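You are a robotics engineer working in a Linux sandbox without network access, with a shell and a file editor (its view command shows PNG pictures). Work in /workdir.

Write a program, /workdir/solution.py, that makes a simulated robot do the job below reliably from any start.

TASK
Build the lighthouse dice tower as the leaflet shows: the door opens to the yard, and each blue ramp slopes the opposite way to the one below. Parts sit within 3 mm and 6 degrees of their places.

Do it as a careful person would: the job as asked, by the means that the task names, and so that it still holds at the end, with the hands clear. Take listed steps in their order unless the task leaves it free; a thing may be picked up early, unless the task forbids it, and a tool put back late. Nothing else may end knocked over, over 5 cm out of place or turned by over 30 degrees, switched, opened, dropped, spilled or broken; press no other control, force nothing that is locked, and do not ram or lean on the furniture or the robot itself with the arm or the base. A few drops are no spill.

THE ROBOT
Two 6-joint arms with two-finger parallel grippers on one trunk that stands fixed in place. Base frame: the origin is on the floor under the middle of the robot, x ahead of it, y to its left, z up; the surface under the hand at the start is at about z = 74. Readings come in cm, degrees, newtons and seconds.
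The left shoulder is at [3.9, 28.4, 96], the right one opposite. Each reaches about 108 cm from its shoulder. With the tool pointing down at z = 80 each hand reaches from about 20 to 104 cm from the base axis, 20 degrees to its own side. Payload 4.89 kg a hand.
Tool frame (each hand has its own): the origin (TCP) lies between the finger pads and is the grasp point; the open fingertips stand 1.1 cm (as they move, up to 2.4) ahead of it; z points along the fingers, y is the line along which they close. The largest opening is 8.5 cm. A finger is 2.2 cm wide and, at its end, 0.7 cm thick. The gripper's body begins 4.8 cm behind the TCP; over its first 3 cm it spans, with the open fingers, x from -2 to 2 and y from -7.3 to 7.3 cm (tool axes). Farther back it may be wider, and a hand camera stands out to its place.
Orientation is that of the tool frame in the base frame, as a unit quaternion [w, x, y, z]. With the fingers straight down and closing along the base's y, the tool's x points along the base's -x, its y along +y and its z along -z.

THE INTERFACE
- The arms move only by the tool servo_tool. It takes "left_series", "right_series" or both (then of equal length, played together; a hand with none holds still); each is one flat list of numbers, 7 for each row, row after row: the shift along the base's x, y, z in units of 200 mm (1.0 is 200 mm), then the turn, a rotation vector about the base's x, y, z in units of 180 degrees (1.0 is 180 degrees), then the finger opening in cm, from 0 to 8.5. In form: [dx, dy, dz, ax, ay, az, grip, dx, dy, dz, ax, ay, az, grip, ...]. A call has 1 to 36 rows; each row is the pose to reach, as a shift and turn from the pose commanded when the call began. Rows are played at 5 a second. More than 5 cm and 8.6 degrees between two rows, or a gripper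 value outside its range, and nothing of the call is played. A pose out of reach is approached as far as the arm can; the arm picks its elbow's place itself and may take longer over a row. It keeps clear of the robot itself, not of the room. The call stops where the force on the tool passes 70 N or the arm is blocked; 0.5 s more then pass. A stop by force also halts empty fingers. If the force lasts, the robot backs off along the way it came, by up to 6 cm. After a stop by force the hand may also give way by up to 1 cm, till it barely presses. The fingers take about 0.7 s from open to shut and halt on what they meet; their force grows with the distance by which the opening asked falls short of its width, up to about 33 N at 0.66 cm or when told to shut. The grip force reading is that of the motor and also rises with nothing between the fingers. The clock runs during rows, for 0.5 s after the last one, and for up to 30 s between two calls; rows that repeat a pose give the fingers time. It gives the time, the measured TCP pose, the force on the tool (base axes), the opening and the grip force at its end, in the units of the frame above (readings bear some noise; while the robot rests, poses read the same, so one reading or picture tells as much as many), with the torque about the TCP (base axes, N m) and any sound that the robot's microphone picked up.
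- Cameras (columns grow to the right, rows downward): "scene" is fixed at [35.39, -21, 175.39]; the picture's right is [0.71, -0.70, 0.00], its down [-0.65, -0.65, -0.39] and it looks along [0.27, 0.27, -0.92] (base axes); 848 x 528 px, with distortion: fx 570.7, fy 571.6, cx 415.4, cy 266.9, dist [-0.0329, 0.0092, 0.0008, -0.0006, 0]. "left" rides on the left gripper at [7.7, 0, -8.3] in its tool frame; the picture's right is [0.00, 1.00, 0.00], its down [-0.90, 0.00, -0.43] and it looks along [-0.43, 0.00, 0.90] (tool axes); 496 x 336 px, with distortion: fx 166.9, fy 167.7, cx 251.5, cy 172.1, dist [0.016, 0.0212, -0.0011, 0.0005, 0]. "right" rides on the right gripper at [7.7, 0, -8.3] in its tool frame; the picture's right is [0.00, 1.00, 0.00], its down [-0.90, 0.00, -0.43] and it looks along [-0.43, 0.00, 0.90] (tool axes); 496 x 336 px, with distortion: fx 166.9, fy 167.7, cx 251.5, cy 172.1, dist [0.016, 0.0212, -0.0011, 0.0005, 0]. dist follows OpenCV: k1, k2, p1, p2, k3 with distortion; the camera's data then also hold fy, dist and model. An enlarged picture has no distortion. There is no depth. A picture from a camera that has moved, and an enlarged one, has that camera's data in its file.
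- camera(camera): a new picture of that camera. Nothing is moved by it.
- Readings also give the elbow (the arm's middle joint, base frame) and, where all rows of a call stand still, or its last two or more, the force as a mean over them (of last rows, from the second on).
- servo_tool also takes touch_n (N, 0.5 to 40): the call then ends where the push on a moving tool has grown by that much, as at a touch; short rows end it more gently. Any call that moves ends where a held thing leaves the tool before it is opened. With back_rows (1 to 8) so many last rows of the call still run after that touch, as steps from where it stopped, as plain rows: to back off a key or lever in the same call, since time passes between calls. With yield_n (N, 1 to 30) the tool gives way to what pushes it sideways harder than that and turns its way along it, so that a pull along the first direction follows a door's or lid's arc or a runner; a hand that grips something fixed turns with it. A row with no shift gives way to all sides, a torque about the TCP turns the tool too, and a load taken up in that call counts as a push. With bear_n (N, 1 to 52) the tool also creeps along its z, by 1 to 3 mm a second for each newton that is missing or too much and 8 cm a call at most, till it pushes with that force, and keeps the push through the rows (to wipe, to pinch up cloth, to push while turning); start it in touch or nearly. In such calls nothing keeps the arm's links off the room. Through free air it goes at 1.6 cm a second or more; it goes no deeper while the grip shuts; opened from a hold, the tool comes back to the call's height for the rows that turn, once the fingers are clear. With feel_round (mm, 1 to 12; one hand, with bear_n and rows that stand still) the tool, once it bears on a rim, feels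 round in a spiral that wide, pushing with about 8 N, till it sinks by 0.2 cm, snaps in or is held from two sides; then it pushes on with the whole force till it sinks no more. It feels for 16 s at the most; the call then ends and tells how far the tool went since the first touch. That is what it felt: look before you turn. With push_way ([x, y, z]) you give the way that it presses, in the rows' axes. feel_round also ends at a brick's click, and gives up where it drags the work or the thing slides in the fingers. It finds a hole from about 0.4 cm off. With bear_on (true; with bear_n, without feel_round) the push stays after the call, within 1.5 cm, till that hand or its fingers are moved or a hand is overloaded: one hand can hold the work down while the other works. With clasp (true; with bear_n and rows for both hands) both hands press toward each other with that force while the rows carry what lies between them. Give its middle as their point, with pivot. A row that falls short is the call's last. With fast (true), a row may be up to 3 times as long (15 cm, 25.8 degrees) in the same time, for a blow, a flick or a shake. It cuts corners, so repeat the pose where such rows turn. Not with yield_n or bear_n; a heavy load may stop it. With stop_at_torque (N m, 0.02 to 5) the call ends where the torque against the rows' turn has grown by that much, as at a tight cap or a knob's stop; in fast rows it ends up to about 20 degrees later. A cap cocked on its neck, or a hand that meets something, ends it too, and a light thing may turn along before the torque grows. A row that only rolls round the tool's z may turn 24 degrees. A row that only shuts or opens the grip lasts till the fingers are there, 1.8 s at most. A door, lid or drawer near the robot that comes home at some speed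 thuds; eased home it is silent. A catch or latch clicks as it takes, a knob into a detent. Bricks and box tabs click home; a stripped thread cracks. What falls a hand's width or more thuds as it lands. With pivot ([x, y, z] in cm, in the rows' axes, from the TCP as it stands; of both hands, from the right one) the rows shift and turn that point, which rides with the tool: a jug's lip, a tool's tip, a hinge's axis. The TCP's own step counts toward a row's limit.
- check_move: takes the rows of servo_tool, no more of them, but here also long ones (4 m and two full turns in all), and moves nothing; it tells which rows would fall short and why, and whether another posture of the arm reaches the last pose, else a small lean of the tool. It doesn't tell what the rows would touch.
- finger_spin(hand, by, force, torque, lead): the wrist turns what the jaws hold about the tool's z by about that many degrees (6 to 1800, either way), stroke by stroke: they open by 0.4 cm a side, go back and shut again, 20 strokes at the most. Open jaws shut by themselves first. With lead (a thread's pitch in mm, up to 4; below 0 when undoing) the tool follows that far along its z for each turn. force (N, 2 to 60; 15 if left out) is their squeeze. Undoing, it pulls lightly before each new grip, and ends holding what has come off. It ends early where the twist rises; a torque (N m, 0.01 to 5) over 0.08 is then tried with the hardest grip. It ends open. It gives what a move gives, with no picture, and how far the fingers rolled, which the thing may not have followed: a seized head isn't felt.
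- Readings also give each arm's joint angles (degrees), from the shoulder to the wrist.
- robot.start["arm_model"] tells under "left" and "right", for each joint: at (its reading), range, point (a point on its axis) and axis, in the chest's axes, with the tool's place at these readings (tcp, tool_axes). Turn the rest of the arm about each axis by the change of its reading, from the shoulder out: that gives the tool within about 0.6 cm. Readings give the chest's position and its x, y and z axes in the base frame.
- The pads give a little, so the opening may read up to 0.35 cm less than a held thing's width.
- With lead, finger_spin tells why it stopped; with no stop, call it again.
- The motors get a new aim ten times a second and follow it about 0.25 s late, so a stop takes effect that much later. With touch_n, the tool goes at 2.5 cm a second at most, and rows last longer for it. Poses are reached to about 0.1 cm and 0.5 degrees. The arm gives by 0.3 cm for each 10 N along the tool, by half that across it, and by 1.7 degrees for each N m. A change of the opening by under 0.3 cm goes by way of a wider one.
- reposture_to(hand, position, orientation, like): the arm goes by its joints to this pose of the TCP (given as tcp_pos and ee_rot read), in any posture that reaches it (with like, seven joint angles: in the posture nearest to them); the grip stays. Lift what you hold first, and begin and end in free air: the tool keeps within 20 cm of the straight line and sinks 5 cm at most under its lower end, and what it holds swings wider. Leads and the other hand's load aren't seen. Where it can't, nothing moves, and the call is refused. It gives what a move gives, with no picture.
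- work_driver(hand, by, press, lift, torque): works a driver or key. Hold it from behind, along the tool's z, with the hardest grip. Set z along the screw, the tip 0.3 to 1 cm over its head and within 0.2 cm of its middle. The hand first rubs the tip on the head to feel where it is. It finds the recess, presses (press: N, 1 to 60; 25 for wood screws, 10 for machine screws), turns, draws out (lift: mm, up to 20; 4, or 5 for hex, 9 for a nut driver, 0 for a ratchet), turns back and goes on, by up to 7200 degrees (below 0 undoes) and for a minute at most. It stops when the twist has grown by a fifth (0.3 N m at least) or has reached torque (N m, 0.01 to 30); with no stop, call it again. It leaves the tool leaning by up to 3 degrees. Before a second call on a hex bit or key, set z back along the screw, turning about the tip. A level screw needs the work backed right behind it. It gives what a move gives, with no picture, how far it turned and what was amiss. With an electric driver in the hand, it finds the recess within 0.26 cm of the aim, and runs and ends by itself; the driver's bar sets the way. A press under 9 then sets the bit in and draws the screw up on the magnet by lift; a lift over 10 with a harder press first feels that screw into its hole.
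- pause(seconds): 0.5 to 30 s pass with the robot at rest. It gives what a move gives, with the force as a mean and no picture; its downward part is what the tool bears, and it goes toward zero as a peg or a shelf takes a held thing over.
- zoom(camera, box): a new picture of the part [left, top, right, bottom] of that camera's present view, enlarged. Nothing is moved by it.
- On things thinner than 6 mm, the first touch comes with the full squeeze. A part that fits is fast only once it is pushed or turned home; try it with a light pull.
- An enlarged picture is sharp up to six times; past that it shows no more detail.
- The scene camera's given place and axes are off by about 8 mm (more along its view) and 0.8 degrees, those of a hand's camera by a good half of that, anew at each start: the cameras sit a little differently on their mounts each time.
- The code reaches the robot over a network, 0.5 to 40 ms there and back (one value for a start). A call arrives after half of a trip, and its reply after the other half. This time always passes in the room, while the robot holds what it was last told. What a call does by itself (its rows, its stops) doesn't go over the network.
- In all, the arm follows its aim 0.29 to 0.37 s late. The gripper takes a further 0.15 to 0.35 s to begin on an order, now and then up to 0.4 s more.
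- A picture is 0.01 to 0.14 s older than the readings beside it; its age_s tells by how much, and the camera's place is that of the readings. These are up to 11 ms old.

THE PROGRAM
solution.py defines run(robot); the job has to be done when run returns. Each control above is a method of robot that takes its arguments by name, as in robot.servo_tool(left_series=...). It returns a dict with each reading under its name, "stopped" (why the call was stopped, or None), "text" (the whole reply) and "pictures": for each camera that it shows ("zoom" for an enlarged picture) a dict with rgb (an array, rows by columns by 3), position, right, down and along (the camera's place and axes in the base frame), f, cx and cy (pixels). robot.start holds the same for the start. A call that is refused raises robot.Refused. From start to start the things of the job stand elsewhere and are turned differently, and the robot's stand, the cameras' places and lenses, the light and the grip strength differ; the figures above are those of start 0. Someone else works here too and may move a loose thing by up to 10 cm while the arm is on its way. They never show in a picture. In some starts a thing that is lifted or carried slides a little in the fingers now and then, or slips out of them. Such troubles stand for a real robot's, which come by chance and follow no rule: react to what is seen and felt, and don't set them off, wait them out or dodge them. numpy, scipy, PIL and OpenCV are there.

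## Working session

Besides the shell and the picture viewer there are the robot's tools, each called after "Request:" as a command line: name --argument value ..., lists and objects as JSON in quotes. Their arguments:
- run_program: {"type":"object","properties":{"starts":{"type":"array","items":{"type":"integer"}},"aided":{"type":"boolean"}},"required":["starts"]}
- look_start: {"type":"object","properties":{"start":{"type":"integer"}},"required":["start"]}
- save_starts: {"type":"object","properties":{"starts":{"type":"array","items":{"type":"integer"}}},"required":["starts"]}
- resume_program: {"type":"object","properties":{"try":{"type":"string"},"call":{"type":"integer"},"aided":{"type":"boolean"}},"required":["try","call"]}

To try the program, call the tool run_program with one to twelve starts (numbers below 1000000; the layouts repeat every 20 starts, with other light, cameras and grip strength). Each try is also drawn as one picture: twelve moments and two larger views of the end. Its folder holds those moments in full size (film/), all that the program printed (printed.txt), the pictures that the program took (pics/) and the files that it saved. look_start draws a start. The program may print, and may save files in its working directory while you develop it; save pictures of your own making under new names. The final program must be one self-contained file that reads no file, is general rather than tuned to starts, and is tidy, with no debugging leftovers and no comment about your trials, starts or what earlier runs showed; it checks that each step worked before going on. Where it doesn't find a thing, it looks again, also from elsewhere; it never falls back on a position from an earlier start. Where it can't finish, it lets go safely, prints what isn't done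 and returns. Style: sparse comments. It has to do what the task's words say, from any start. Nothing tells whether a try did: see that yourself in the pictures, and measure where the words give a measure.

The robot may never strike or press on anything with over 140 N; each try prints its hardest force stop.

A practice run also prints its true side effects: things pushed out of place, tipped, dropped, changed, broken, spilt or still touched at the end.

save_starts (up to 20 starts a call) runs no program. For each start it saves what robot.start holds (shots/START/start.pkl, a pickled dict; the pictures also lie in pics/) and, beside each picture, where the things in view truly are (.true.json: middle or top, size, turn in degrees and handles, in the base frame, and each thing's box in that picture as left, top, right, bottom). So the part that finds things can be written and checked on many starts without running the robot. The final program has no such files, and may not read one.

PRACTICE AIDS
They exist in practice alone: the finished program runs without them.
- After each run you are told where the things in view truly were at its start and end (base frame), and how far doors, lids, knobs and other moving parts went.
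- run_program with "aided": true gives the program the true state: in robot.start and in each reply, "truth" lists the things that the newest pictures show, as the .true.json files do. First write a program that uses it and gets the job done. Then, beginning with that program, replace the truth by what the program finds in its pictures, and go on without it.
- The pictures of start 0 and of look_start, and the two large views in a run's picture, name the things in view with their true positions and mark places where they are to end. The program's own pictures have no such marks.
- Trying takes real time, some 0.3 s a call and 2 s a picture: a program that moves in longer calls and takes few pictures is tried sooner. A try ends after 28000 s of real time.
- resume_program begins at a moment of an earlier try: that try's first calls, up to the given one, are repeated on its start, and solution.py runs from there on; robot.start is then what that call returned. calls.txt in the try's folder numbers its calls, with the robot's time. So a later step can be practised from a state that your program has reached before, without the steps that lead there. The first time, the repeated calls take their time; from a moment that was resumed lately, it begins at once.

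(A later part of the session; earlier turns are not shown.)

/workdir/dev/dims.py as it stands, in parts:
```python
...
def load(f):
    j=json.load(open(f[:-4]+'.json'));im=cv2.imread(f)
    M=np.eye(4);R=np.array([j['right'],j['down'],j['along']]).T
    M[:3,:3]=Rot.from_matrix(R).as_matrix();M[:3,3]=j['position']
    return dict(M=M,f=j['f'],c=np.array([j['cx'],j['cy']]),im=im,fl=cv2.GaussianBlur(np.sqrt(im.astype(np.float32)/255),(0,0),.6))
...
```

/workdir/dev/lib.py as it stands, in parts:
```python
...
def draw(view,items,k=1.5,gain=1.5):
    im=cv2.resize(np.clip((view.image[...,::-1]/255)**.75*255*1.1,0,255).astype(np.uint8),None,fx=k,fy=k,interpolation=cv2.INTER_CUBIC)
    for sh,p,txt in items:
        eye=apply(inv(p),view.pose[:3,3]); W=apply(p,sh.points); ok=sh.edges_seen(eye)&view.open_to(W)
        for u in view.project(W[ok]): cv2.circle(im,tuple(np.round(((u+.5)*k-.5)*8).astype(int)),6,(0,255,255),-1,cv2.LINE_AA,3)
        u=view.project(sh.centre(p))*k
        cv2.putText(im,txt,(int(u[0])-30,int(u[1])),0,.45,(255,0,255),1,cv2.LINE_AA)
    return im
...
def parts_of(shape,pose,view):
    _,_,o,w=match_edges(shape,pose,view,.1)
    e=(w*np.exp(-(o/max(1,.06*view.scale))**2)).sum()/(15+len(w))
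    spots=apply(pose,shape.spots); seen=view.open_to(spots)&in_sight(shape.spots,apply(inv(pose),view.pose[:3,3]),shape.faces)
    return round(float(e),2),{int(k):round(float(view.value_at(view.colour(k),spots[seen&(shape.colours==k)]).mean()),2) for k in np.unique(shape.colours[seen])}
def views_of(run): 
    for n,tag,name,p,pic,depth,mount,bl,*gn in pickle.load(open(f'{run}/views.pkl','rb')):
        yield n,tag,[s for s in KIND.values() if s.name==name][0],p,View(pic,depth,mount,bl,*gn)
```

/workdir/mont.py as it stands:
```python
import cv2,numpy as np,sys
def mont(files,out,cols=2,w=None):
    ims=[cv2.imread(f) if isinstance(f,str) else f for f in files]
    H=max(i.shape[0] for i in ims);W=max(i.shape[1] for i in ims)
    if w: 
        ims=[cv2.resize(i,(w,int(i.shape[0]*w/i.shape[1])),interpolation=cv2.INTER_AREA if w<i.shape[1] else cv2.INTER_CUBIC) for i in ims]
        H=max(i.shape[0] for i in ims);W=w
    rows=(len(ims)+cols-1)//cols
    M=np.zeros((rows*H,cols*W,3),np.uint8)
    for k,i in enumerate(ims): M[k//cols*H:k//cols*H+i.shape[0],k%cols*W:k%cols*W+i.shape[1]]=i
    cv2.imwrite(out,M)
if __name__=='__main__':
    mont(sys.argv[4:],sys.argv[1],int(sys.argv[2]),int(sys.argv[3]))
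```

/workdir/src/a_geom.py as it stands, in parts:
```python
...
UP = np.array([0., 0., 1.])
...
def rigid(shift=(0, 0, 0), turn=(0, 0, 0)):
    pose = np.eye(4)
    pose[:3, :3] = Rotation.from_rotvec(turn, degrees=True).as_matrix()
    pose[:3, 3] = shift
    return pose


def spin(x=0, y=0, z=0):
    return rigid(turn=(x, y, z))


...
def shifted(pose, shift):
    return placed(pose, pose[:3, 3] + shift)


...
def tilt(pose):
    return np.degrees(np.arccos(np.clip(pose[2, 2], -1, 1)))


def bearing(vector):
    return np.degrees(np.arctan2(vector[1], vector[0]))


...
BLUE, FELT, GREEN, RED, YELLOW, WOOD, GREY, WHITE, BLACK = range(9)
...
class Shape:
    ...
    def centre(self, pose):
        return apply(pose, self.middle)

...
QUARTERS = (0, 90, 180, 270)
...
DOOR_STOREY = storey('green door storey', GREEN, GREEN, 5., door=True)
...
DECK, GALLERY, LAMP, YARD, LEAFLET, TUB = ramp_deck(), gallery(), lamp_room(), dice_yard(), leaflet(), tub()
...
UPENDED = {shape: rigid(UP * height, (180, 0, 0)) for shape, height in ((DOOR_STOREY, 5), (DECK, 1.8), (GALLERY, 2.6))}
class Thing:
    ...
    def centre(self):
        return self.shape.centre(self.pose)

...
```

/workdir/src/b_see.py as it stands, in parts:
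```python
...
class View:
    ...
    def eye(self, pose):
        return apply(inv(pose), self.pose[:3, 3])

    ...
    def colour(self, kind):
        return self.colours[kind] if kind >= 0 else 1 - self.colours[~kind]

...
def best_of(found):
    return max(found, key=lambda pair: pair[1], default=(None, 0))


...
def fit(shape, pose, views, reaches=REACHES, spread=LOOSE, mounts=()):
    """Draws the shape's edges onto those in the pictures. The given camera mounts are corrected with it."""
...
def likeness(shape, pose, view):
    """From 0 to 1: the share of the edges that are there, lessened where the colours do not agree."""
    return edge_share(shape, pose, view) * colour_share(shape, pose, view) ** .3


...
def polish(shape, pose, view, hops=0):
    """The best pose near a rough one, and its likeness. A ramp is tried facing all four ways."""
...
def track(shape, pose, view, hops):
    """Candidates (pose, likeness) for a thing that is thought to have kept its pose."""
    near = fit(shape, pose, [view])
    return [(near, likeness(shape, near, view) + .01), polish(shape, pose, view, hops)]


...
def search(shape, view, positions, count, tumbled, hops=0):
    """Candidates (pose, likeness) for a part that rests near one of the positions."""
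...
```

View /tmp/a.png

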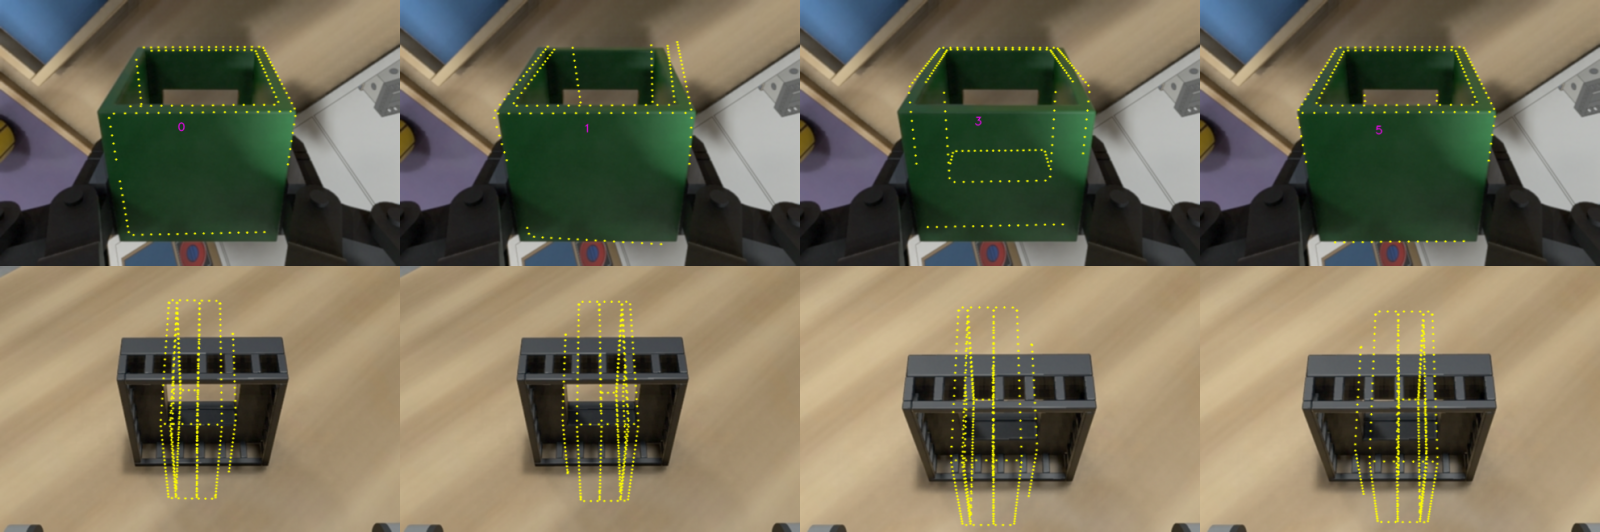

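```bash
cd /workdir/dev && export OMP_NUM_THREADS=1 OPENBLAS_NUM_THREADS=1 && cat > t18.py <<'E'
from lib import *
ims=[]
V={n:(tag,sh,p,v) for n,tag,sh,p,v in views_of('/workdir/runs/015_start203') if n in (471,473,479)}
sh=GALLERY
p=V[473][2]; true=spin(z=bearing(p[:3,2]))@spin(y=90)
c=sh.centre(V[471][2])-(-1.04,1.21,-1.11); c=sh.centre(p)-(-.36,.29,-.33)
for n in (471,473,479):
    _,_,p,v=V[n]
    t=shifted(true,c-sh.centre(true)+UP*7.5*(n==479)); print(c)
    q=fit(sh,t,[v]); print(n,likeness(sh,q,v),parts_of(sh,q,v),sh.centre(q)-c); ims.append(draw(v,[(sh,q,'')],1.3))
    q,s=polish(sh,t,v,8); print(n,s,parts_of(sh,q,v),sh.centre(q)-c)
    ims.append((cv2.resize(v.colour(BLACK),ims[-1].shape[1::-1])[...,None]*np.ones(3)*255).astype(np.uint8))
mont(ims[::2]+ims[1::2],'/tmp/a.png',3,520)
E
python3 t18.py
```

```text
[46.10348685 -0.19505462 77.00127359]
471 0.6542128107144067 (0.81, {-9: 0.89, 8: 0.36}) [0.05537172 0.12873727 0.01270571]
471 0.5376711769887701 (0.59, {-9: 0.86, 8: 0.6}) [-0.55740937  0.84692728 -0.4191892 ]
[46.10348685 -0.19505462 77.00127359]
473 0.5972085638283048 (0.78, {-9: 0.66, 8: 0.3}) [0.04352814 0.11738649 0.00880209]
473 0.522724028207499 (0.58, {-9: 0.72, 8: 0.58}) [-0.59649576  0.61944585 -0.66232257]
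[46.10348685 -0.19505462 77.00127359]
479 0.49271924415569374 (0.57, {-9: 0.66, 8: 0.59}) [-1.39136141e-03 -5.84366337e-03  7.42024758e+00]
479 0.5189367196578332 (0.59, {-9: 0.6, 8: 0.55}) [-0.19037861 -0.34805533  7.14483054]
```

View /tmp/a.png

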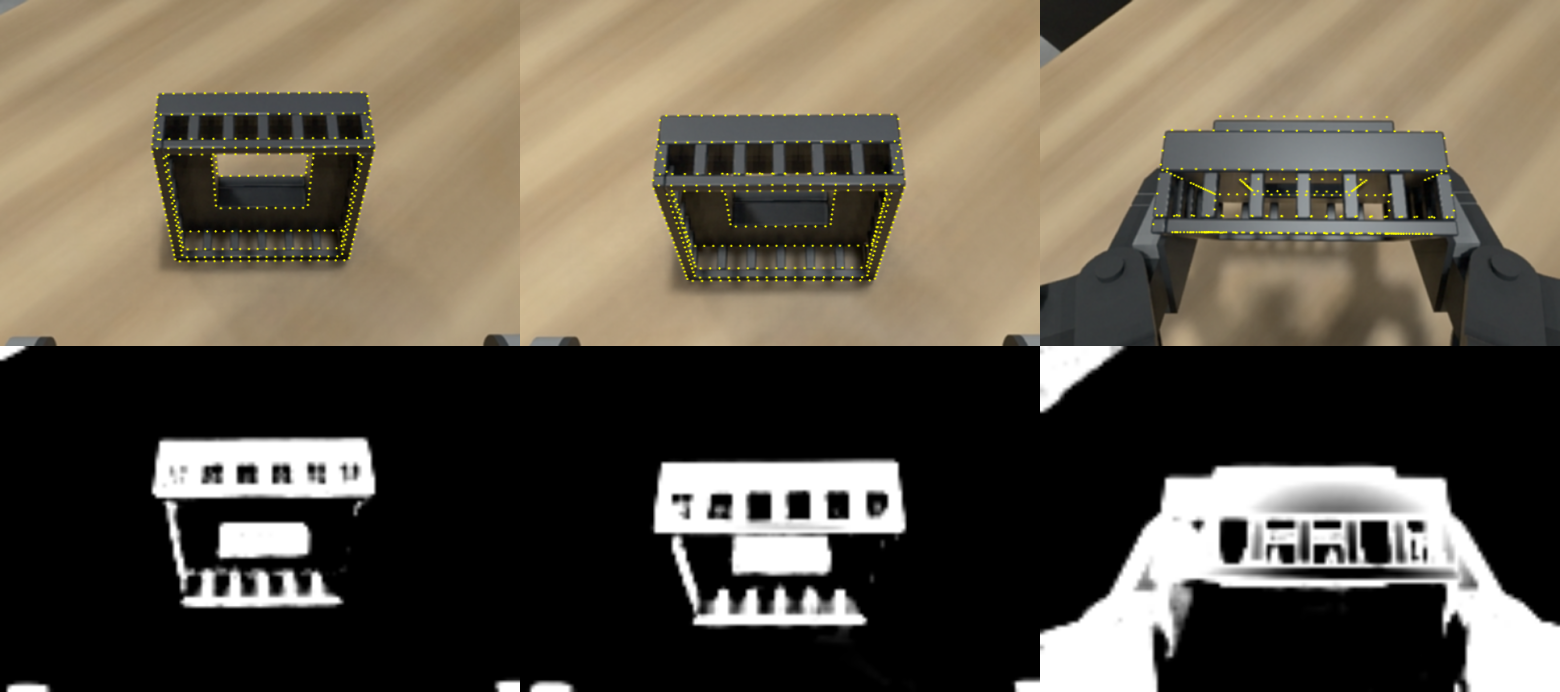

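```bash
cd /workdir && python3 mont.py /tmp/a.png 4 380 runs/015_start203/pics/{092,096,098,099,101,102,106,108}_zoom.png; head -c 600 runs/015_start203/pics/096_zoom.json
```

```text
{"position": [28.37, -10.66, 120.18], "right": [-0.0041, 1.0, -0.0027], "down": [0.9033, 0.0049, 0.4291], "along": [0.4292, -0.0007, -0.9033], "f": 356.9, "cx": 249.2, "cy": 243.6, "age_s": 0.031}
```

View /tmp/a.png

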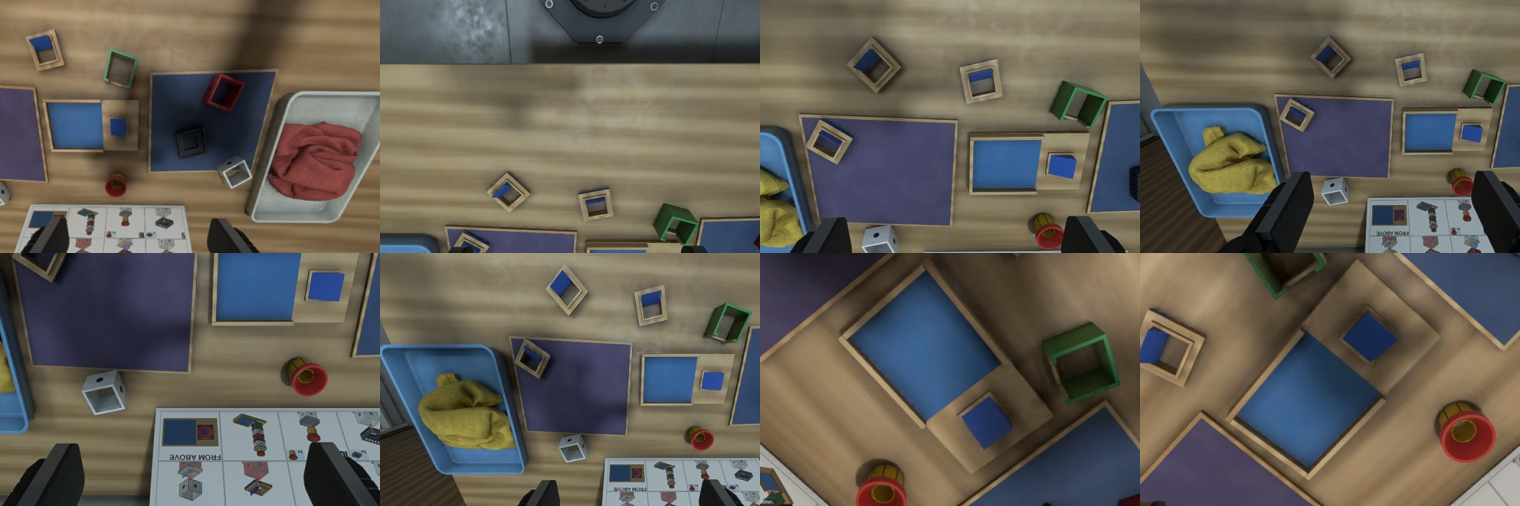

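```bash
cd /workdir && python3 mont.py /tmp/a.png 4 380 runs/015_start203/pics/{111,113,116,119,122,125,128,135}_zoom.png
```

```text
(no output)
```

View /tmp/a.png

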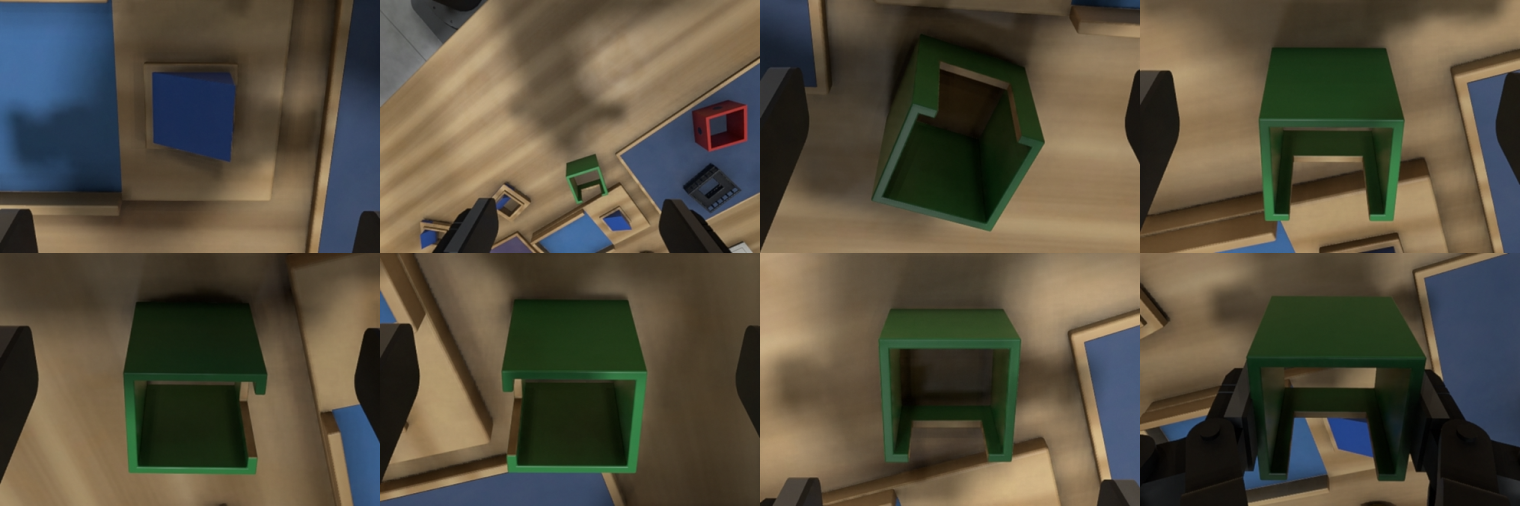

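```bash
cd /workdir/dev && export OMP_NUM_THREADS=1 OPENBLAS_NUM_THREADS=1 && cat > t19.py <<'E'
from lib import *
sh=DOOR_STOREY
TW=[spin(z=a)@u for u in (np.eye(4),UPENDED[sh]) for a in QUARTERS]
def scores(p,v):
    return [round(float(likeness(sh,fit(sh,p@t,[v],(.15,.1,.07)),v)),2) for t in TW]
for run in sorted(glob.glob('/workdir/runs/01[45]_start*')):
    if not os.path.exists(run+'/views.pkl'): continue
    k=0
    for n,tag,s,p,v in views_of(run):
        if s is sh and tag in('door','inspect','hand') and k<(3 if '014' in run else 12):
            k+=1; sc=scores(p,v)
            if '015' in run or max(sc[1:])>sc[0]-.02: print(run[-12:],n,tag,'tilt',round(tilt(p)),sc)
E
python3 t19.py | head -120; cd ..; ls runs/015_start219/o* | head -40 | tr '\n' ' ' | sed 's/runs.015_start219.//g'
```

```text
014_start113 47 inspect tilt 0 [0.75, 0.66, 0.75, 0.66, 0.66, 0.58, 0.64, 0.59]
014_start113 53 hand tilt 1 [0.82, 0.69, 0.81, 0.65, 0.83, 0.63, 0.77, 0.57]
014_start116 57 hand tilt 0 [0.81, 0.67, 0.77, 0.62, 0.81, 0.6, 0.76, 0.56]
014_start120 48 inspect tilt 0 [0.77, 0.76, 0.65, 0.77, 0.66, 0.66, 0.64, 0.69]
014_start157 54 hand tilt 0 [0.81, 0.67, 0.79, 0.62, 0.78, 0.61, 0.8, 0.56]
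015_start201 49 door tilt 1 [0.85, 0.78, 0.72, 0.78, 0.69, 0.72, 0.66, 0.71]
015_start201 51 inspect tilt 0 [0.8, 0.73, 0.66, 0.73, 0.67, 0.66, 0.59, 0.63]
015_start201 57 hand tilt 0 [0.78, 0.71, 0.62, 0.71, 0.6, 0.74, 0.57, 0.65]
015_start201 93 inspect tilt 90 [0.74, 0.65, 0.64, 0.65, 0.55, 0.67, 0.58, 0.66]
015_start201 95 inspect tilt 90 [0.7, 0.59, 0.59, 0.59, 0.49, 0.63, 0.56, 0.63]
015_start201 101 hand tilt 90 [0.66, 0.51, 0.51, 0.51, 0.43, 0.66, 0.66, 0.67]
015_start201 105 hand tilt 0 [0.63, 0.5, 0.5, 0.5, 0.41, 0.6, 0.54, 0.58]
015_start201 108 hand tilt 0 [0.54, 0.44, 0.44, 0.44, 0.39, 0.59, 0.57, 0.58]
015_start201 118 door tilt 0 [0.78, 0.72, 0.73, 0.72, 0.69, 0.67, 0.6, 0.66]
015_start201 129 door tilt 0 [0.83, 0.76, 0.73, 0.77, 0.69, 0.72, 0.68, 0.75]
015_start201 134 door tilt 0 [0.83, 0.78, 0.74, 0.79, 0.71, 0.73, 0.69, 0.74]
015_start201 139 door tilt 0 [0.83, 0.77, 0.72, 0.77, 0.71, 0.71, 0.68, 0.72]
015_start203 50 door tilt 0 [0.83, 0.79, 0.72, 0.78, 0.7, 0.74, 0.66, 0.72]
015_start203 53 inspect tilt 0 [0.75, 0.7, 0.64, 0.7, 0.67, 0.63, 0.58, 0.62]
015_start203 59 hand tilt 0 [0.78, 0.72, 0.64, 0.72, 0.59, 0.73, 0.56, 0.74]
015_start203 102 door tilt 1 [0.63, 0.79, 0.71, 0.78, 0.6, 0.87, 0.65, 0.69]
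015_start203 104 inspect tilt 0 [0.71, 0.67, 0.7, 0.59, 0.63, 0.73, 0.6, 0.58]
015_start203 110 hand tilt 0 [0.74, 0.7, 0.74, 0.58, 0.7, 0.82, 0.73, 0.52]
015_start203 113 hand tilt 0 [0.71, 0.68, 0.7, 0.56, 0.66, 0.82, 0.69, 0.48]
015_start203 116 hand tilt 0 [0.71, 0.7, 0.71, 0.55, 0.66, 0.79, 0.69, 0.49]
015_start203 134 door tilt 180 [0.74, 0.59, 0.56, 0.63, 0.64, 0.69, 0.68, 0.69]
015_start203 138 inspect tilt 180 [0.84, 0.59, 0.65, 0.57, 0.76, 0.72, 0.75, 0.61]
015_start203 144 hand tilt 180 [0.78, 0.48, 0.55, 0.64, 0.74, 0.67, 0.74, 0.69]
015_start203 152 inspect tilt 90 [0.8, 0.74, 0.8, 0.61, 0.76, 0.65, 0.74, 0.54]
015_start205 45 door tilt 0 [0.84, 0.76, 0.71, 0.77, 0.7, 0.71, 0.65, 0.72]
015_start205 47 inspect tilt 0 [0.76, 0.7, 0.64, 0.71, 0.67, 0.62, 0.58, 0.63]
015_start205 53 hand tilt 0 [0.8, 0.73, 0.64, 0.73, 0.61, 0.71, 0.58, 0.75]
015_start205 87 door tilt 180 [0.86, 0.71, 0.65, 0.7, 0.74, 0.82, 0.77, 0.82]
015_start205 91 inspect tilt 180 [0.75, 0.6, 0.58, 0.54, 0.68, 0.61, 0.71, 0.62]
015_start205 126 inspect tilt 180 [0.77, 0.61, 0.6, 0.55, 0.69, 0.63, 0.71, 0.63]
015_start205 161 inspect tilt 180 [0.75, 0.59, 0.58, 0.54, 0.7, 0.62, 0.72, 0.63]
015_start205 196 inspect tilt 180 [0.76, 0.58, 0.6, 0.53, 0.7, 0.61, 0.7, 0.61]
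015_start205 231 inspect tilt 180 [0.74, 0.57, 0.56, 0.51, 0.69, 0.6, 0.69, 0.6]
015_start205 266 inspect tilt 180 [0.75, 0.59, 0.56, 0.53, 0.68, 0.61, 0.7, 0.61]
015_start205 301 inspect tilt 180 [0.76, 0.58, 0.59, 0.53, 0.69, 0.61, 0.7, 0.62]
015_start205 336 inspect tilt 180 [0.75, 0.58, 0.57, 0.53, 0.69, 0.61, 0.71, 0.62]
015_start208 47 door tilt 0 [0.13, 0.09, 0.14, 0.14, 0.12, 0.1, 0.14, 0.1]
015_start208 53 door tilt 0 [0.84, 0.71, 0.74, 0.77, 0.71, 0.67, 0.67, 0.71]
015_start208 56 inspect tilt 0 [0.73, 0.65, 0.7, 0.59, 0.62, 0.57, 0.65, 0.6]
015_start208 62 hand tilt 0 [0.79, 0.66, 0.77, 0.61, 0.8, 0.6, 0.76, 0.57]
015_start208 100 door tilt 21 [0.86, 0.79, 0.74, 0.66, 0.73, 0.77, 0.72, 0.67]
015_start208 102 inspect tilt 21 [0.8, 0.75, 0.7, 0.75, 0.7, 0.68, 0.62, 0.68]
015_start208 108 hand tilt 21 [0.77, 0.71, 0.62, 0.71, 0.6, 0.74, 0.56, 0.74]
015_start208 111 hand tilt 0 [0.73, 0.67, 0.6, 0.67, 0.58, 0.71, 0.54, 0.67]
015_start208 114 hand tilt 0 [0.72, 0.69, 0.69, 0.69, 0.61, 0.73, 0.57, 0.71]
015_start208 124 hand tilt 0 [0.73, 0.69, 0.67, 0.69, 0.63, 0.73, 0.61, 0.7]
015_start208 132 hand tilt 0 [0.74, 0.68, 0.59, 0.69, 0.6, 0.71, 0.53, 0.69]
015_start208 135 hand tilt 0 [0.73, 0.68, 0.66, 0.68, 0.59, 0.71, 0.56, 0.68]
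015_start210 51 door tilt 10 [0.81, 0.77, 0.67, 0.76, 0.68, 0.71, 0.64, 0.68]
015_start210 53 inspect tilt 10 [0.73, 0.66, 0.72, 0.68, 0.6, 0.56, 0.63, 0.57]
015_start210 59 hand tilt 10 [0.79, 0.64, 0.77, 0.6, 0.72, 0.6, 0.79, 0.56]
015_start210 62 hand tilt 0 [0.78, 0.66, 0.77, 0.6, 0.73, 0.6, 0.78, 0.55]
015_start210 65 hand tilt 0 [0.76, 0.69, 0.75, 0.6, 0.72, 0.62, 0.77, 0.55]
015_start210 75 hand tilt 0 [0.77, 0.67, 0.76, 0.59, 0.76, 0.57, 0.79, 0.55]
015_start210 88 door tilt 0 [0.83, 0.78, 0.74, 0.78, 0.71, 0.72, 0.69, 0.71]
015_start210 115 door tilt 0 [0.84, 0.79, 0.76, 0.79, 0.73, 0.73, 0.71, 0.75]
015_start213 45 door tilt 0 [0.81, 0.76, 0.71, 0.76, 0.67, 0.7, 0.63, 0.7]
015_start213 47 inspect tilt 1 [0.75, 0.65, 0.73, 0.64, 0.66, 0.57, 0.64, 0.6]
015_start213 53 hand tilt 1 [0.78, 0.64, 0.77, 0.6, 0.78, 0.6, 0.79, 0.56]
015_start213 87 inspect tilt 90 [0.71, 0.64, 0.7, 0.4, 0.65, 0.65, 0.65, 0.41]
015_start213 127 inspect tilt 90 [0.81, 0.68, 0.47, 0.68, 0.73, 0.73, 0.55, 0.73]
015_start213 130 inspect tilt 90 [0.75, 0.72, 0.6, 0.72, 0.65, 0.62, 0.62, 0.62]
015_start213 136 hand tilt 90 [0.83, 0.78, 0.8, 0.79, 0.66, 0.71, 0.63, 0.7]
015_start213 140 hand tilt 3 [0.77, 0.71, 0.78, 0.72, 0.63, 0.63, 0.57, 0.56]
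015_start213 143 hand tilt 0 [0.7, 0.67, 0.68, 0.67, 0.59, 0.6, 0.55, 0.54]
015_start213 153 hand tilt 1 [0.73, 0.7, 0.7, 0.71, 0.58, 0.64, 0.58, 0.57]
015_start213 160 hand tilt 1 [0.77, 0.73, 0.73, 0.72, 0.54, 0.67, 0.58, 0.58]
015_start213 210 inspect tilt 28 [0.68, 0.63, 0.68, 0.65, 0.52, 0.59, 0.51, 0.52]
015_start219 54 door tilt 0 [0.85, 0.78, 0.74, 0.78, 0.7, 0.72, 0.66, 0.72]
015_start219 56 inspect tilt 1 [0.76, 0.67, 0.74, 0.65, 0.65, 0.6, 0.65, 0.65]
015_start219 62 hand tilt 1 [0.78, 0.67, 0.76, 0.6, 0.76, 0.59, 0.76, 0.57]
015_start219 116 inspect tilt 90 [0.79, 0.71, 0.67, 0.71, 0.57, 0.69, 0.57, 0.69]
015_start219 122 hand tilt 90 [0.62, 0.5, 0.5, 0.5, 0.41, 0.58, 0.5, 0.58]
015_start219 126 hand tilt 1 [0.68, 0.55, 0.55, 0.55, 0.5, 0.62, 0.53, 0.61]
015_start219 129 hand tilt 0 [0.61, 0.6, 0.6, 0.6, 0.53, 0.66, 0.56, 0.65]
015_start219 134 hand tilt 0 [0.61, 0.62, 0.62, 0.62, 0.52, 0.67, 0.58, 0.67]
015_start219 147 door tilt 0 [0.82, 0.77, 0.72, 0.77, 0.75, 0.71, 0.65, 0.71]
015_start219 175 door tilt 0 [0.84, 0.8, 0.76, 0.8, 0.74, 0.74, 0.69, 0.75]
o054_door.jpg o056_inspect.jpg o062_hand.jpg o065_trouble.jpg o096_around.jpg o116_inspect.jpg o122_hand.jpg o125_tower.jpg o126_hand.jpg o129_hand.jpg o134_hand.jpg o147_door.jpg o150_wayup.jpg o153_wayup.jpg o155_wayup.jpg o158_inspect.jpg o164_hand.jpg o167_trouble.jpg o171_confirm.jpg o175_door.jpg o178_around.jpg o198_inspect.jpg o204_hand.jpg o206_tower.jpg o207_hand.jpg o210_hand.jpg o213_tower.jpg o214_hand.jpg o217_hand.jpg o226_confirm.jpg o229_inspect.jpg o235_hand.jpg o237_tower.jpg o238_hand.jpg o241_hand.jpg o252_confirm.jpg o255_inspect.jpg o261_hand.jpg o264_trouble.jpg o268_confirm.jpg 
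```

```bash
cd /workdir && python3 mont.py /tmp/a.png 4 400 runs/015_start219/o229_inspect.jpg runs/015_start219/o235_hand.jpg $(ls runs/015_start210/o*_hand.jpg | sed -n '12p;20p') ; ls runs/015_start210/ | grep -v '^o' | tr '\n' ' '; ls runs/015_start210/film; python3 - <<'E'
import json,glob
d=json.load(open('/workdir/shots/0/pics/000_scene.true.json'))
print([k for k in d]); print([ (o['name'],[k for k in o]) for o in d['things'][8:]])
E
```

```text
calls.txt film film.png log.txt pics printed.txt solution.py views.pkl 00_0s.png
01_37s.png
02_59s.png
03_117s.png
04_165s.png
05_233s.png
06_290s.png
07_415s.png
08_575s.png
09_769s.png
10_858s.png
11_962s.png
['time_s', 'things']
[('yellow lamp room', ['name', 'centre', 'size', 'yaw', 'tilt', 'foot_top_z', 'box']), ('yellow t-shirt', ['name', 'centre', 'corners', 'top_z', 'box']), ('purple parts board', ['name', 'centre', 'size', 'yaw', 'tilt', 'foot_top_z', 'box']), ('blue wash tub', ['name', 'centre', 'size', 'yaw', 'tilt', 'foot_top_z', 'box']), ('dice yard', ['name', 'centre', 'size', 'yaw', 'tilt', 'foot_top_z', 'box']), ('blue parts board', ['name', 'centre', 'size', 'yaw', 'tilt', 'foot_top_z', 'box'])]
```

View /tmp/a.png

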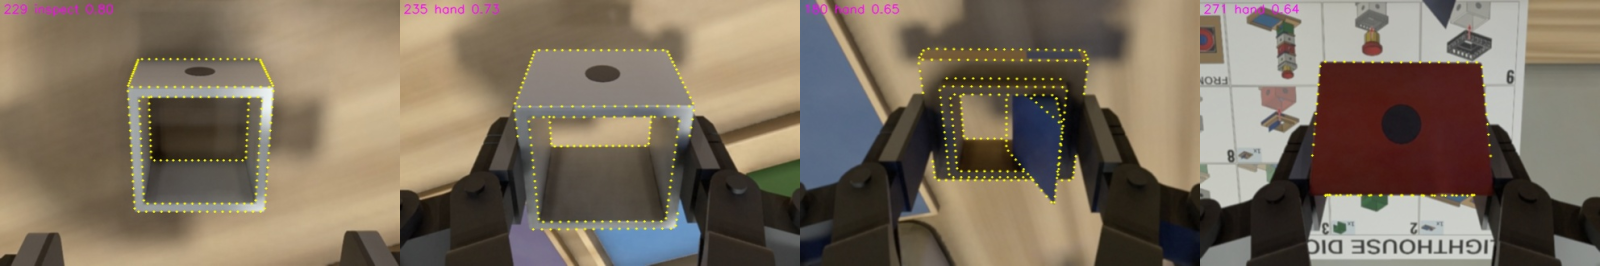

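```bash
cd /workdir/dev && export OMP_NUM_THREADS=1 OPENBLAS_NUM_THREADS=1 && cat > t20.py <<'E'
from lib import *
import re,collections
TW={DECK:rigid(UP*1.8,(180,0,0)),GALLERY:rigid(UP*3.15,(180,0,0))}
R=collections.defaultdict(list)
for run in sorted(glob.glob('/workdir/runs/01[45]_start*')):
    if not os.path.exists(run+'/views.pkl'): continue
    T={}
    for l in open(run+'/log.txt'):
        m=re.search(r'^\[ *(\d+).*like .*tilt (\d+)\s*$',l)
        if m: T[int(m[1])]=int(m[2])
    last=None
    for n,tag,s,p,v in views_of(run):
        first=last!='hand' and last!='tower'; last=tag
        if s in TW and n in T and (tag!='hand' or first) and likeness(s,p,v)>.5:
            if abs(T[n]-90)<30: continue
            a=likeness(s,p,v); q,b=best_of(track(s,p@TW[s],v,0))
            ok=(tilt(p)>90)==(T[n]>90)
            if (tilt(q)>90)==(tilt(p)>90): b=0
            R[s.name,tag,'flipped' if T[n]>90 else 'upright'].append((round(float(a-b if ok else b-a),3),run[-3:],n,ok))
for k in sorted(R):
    r=sorted(R[k]); print(k,len(r),'median',r[len(r)//2][0],'lowest',r[:4])
E
time python3 t20.py
```

```text
('black gallery', 'confirm', 'upright') 18 median 0.177 lowest [(0.138, '123', 281, np.True_), (0.142, '139', 328, np.True_), (0.143, '122', 284, np.True_), (0.16, '116', 292, np.True_)]
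('black gallery', 'hand', 'flipped') 1 median 0.35 lowest [(0.35, '203', 463, np.True_)]
('black gallery', 'hand', 'upright') 17 median 0.266 lowest [(0.23, '134', 227, np.True_), (0.238, '125', 262, np.True_), (0.248, '120', 244, np.True_), (0.252, '203', 425, np.True_)]
('black gallery', 'inspect', 'flipped') 1 median 0.299 lowest [(0.299, '203', 457, np.True_)]
('black gallery', 'inspect', 'upright') 20 median 0.134 lowest [(0.096, '125', 256, np.True_), (0.096, '139', 301, np.True_), (0.096, '157', 206, np.True_), (0.099, '118', 231, np.True_)]
('black gallery', 'tower', 'upright') 17 median 0.143 lowest [(0.104, '116', 302, np.True_), (0.109, '121', 268, np.True_), (0.11, '139', 339, np.True_), (0.117, '134', 255, np.True_)]
('black gallery', 'wayup', 'flipped') 1 median 0.233 lowest [(0.233, '203', 455, np.True_)]
('black gallery', 'wayup', 'upright') 4 median 0.237 lowest [(0.21, '210', 370, np.True_), (0.223, '203', 417, np.True_), (0.237, '213', 478, np.True_), (0.255, '203', 490, np.True_)]
('ramp deck', 'confirm', 'flipped') 1 median 0.12 lowest [(0.12, '139', 212, np.False_)]
('ramp deck', 'confirm', 'upright') 57 median 0.082 lowest [(-0.027, '125', 108, np.True_), (-0.023, '122', 152, np.True_), (-0.003, '208', 351, np.True_), (0.003, '157', 181, np.True_)]
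('ramp deck', 'hand', 'flipped') 2 median 0.145 lowest [(0.053, '203', 356, np.True_), (0.145, '139', 195, np.False_)]
('ramp deck', 'hand', 'upright') 58 median 0.084 lowest [(0.013, '139', 255, np.True_), (0.021, '115', 211, np.True_), (0.021, '120', 91, np.True_), (0.024, '208', 334, np.True_)]
('ramp deck', 'inspect', 'flipped') 2 median 0.081 lowest [(0.018, '139', 189, np.False_), (0.081, '203', 350, np.True_)]
('ramp deck', 'inspect', 'upright') 58 median 0.084 lowest [(0.001, '208', 328, np.True_), (0.004, '157', 115, np.True_), (0.004, '203', 255, np.True_), (0.009, '122', 125, np.True_)]
('ramp deck', 'tower', 'flipped') 1 median 0.108 lowest [(0.108, '139', 222, np.False_)]
('ramp deck', 'tower', 'upright') 56 median 0.061 lowest [(0.007, '118', 116, np.True_), (0.012, '213', 309, np.True_), (0.021, '210', 270, np.True_), (0.025, '219', 237, np.True_)]
('ramp deck', 'wayup', 'flipped') 4 median 0.065 lowest [(0.057, '208', 430, np.False_), (0.065, '203', 274, np.True_), (0.065, '208', 193, np.True_), (0.066, '208', 405, np.False_)]
('ramp deck', 'wayup', 'upright') 29 median 0.074 lowest [(0.045, '208', 171, np.True_), (0.055, '201', 121, np.True_), (0.055, '203', 368, np.True_), (0.058, '203', 184, np.True_)]
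real	1m27.620s
user	1m25.541s
sys	0m1.929s
```

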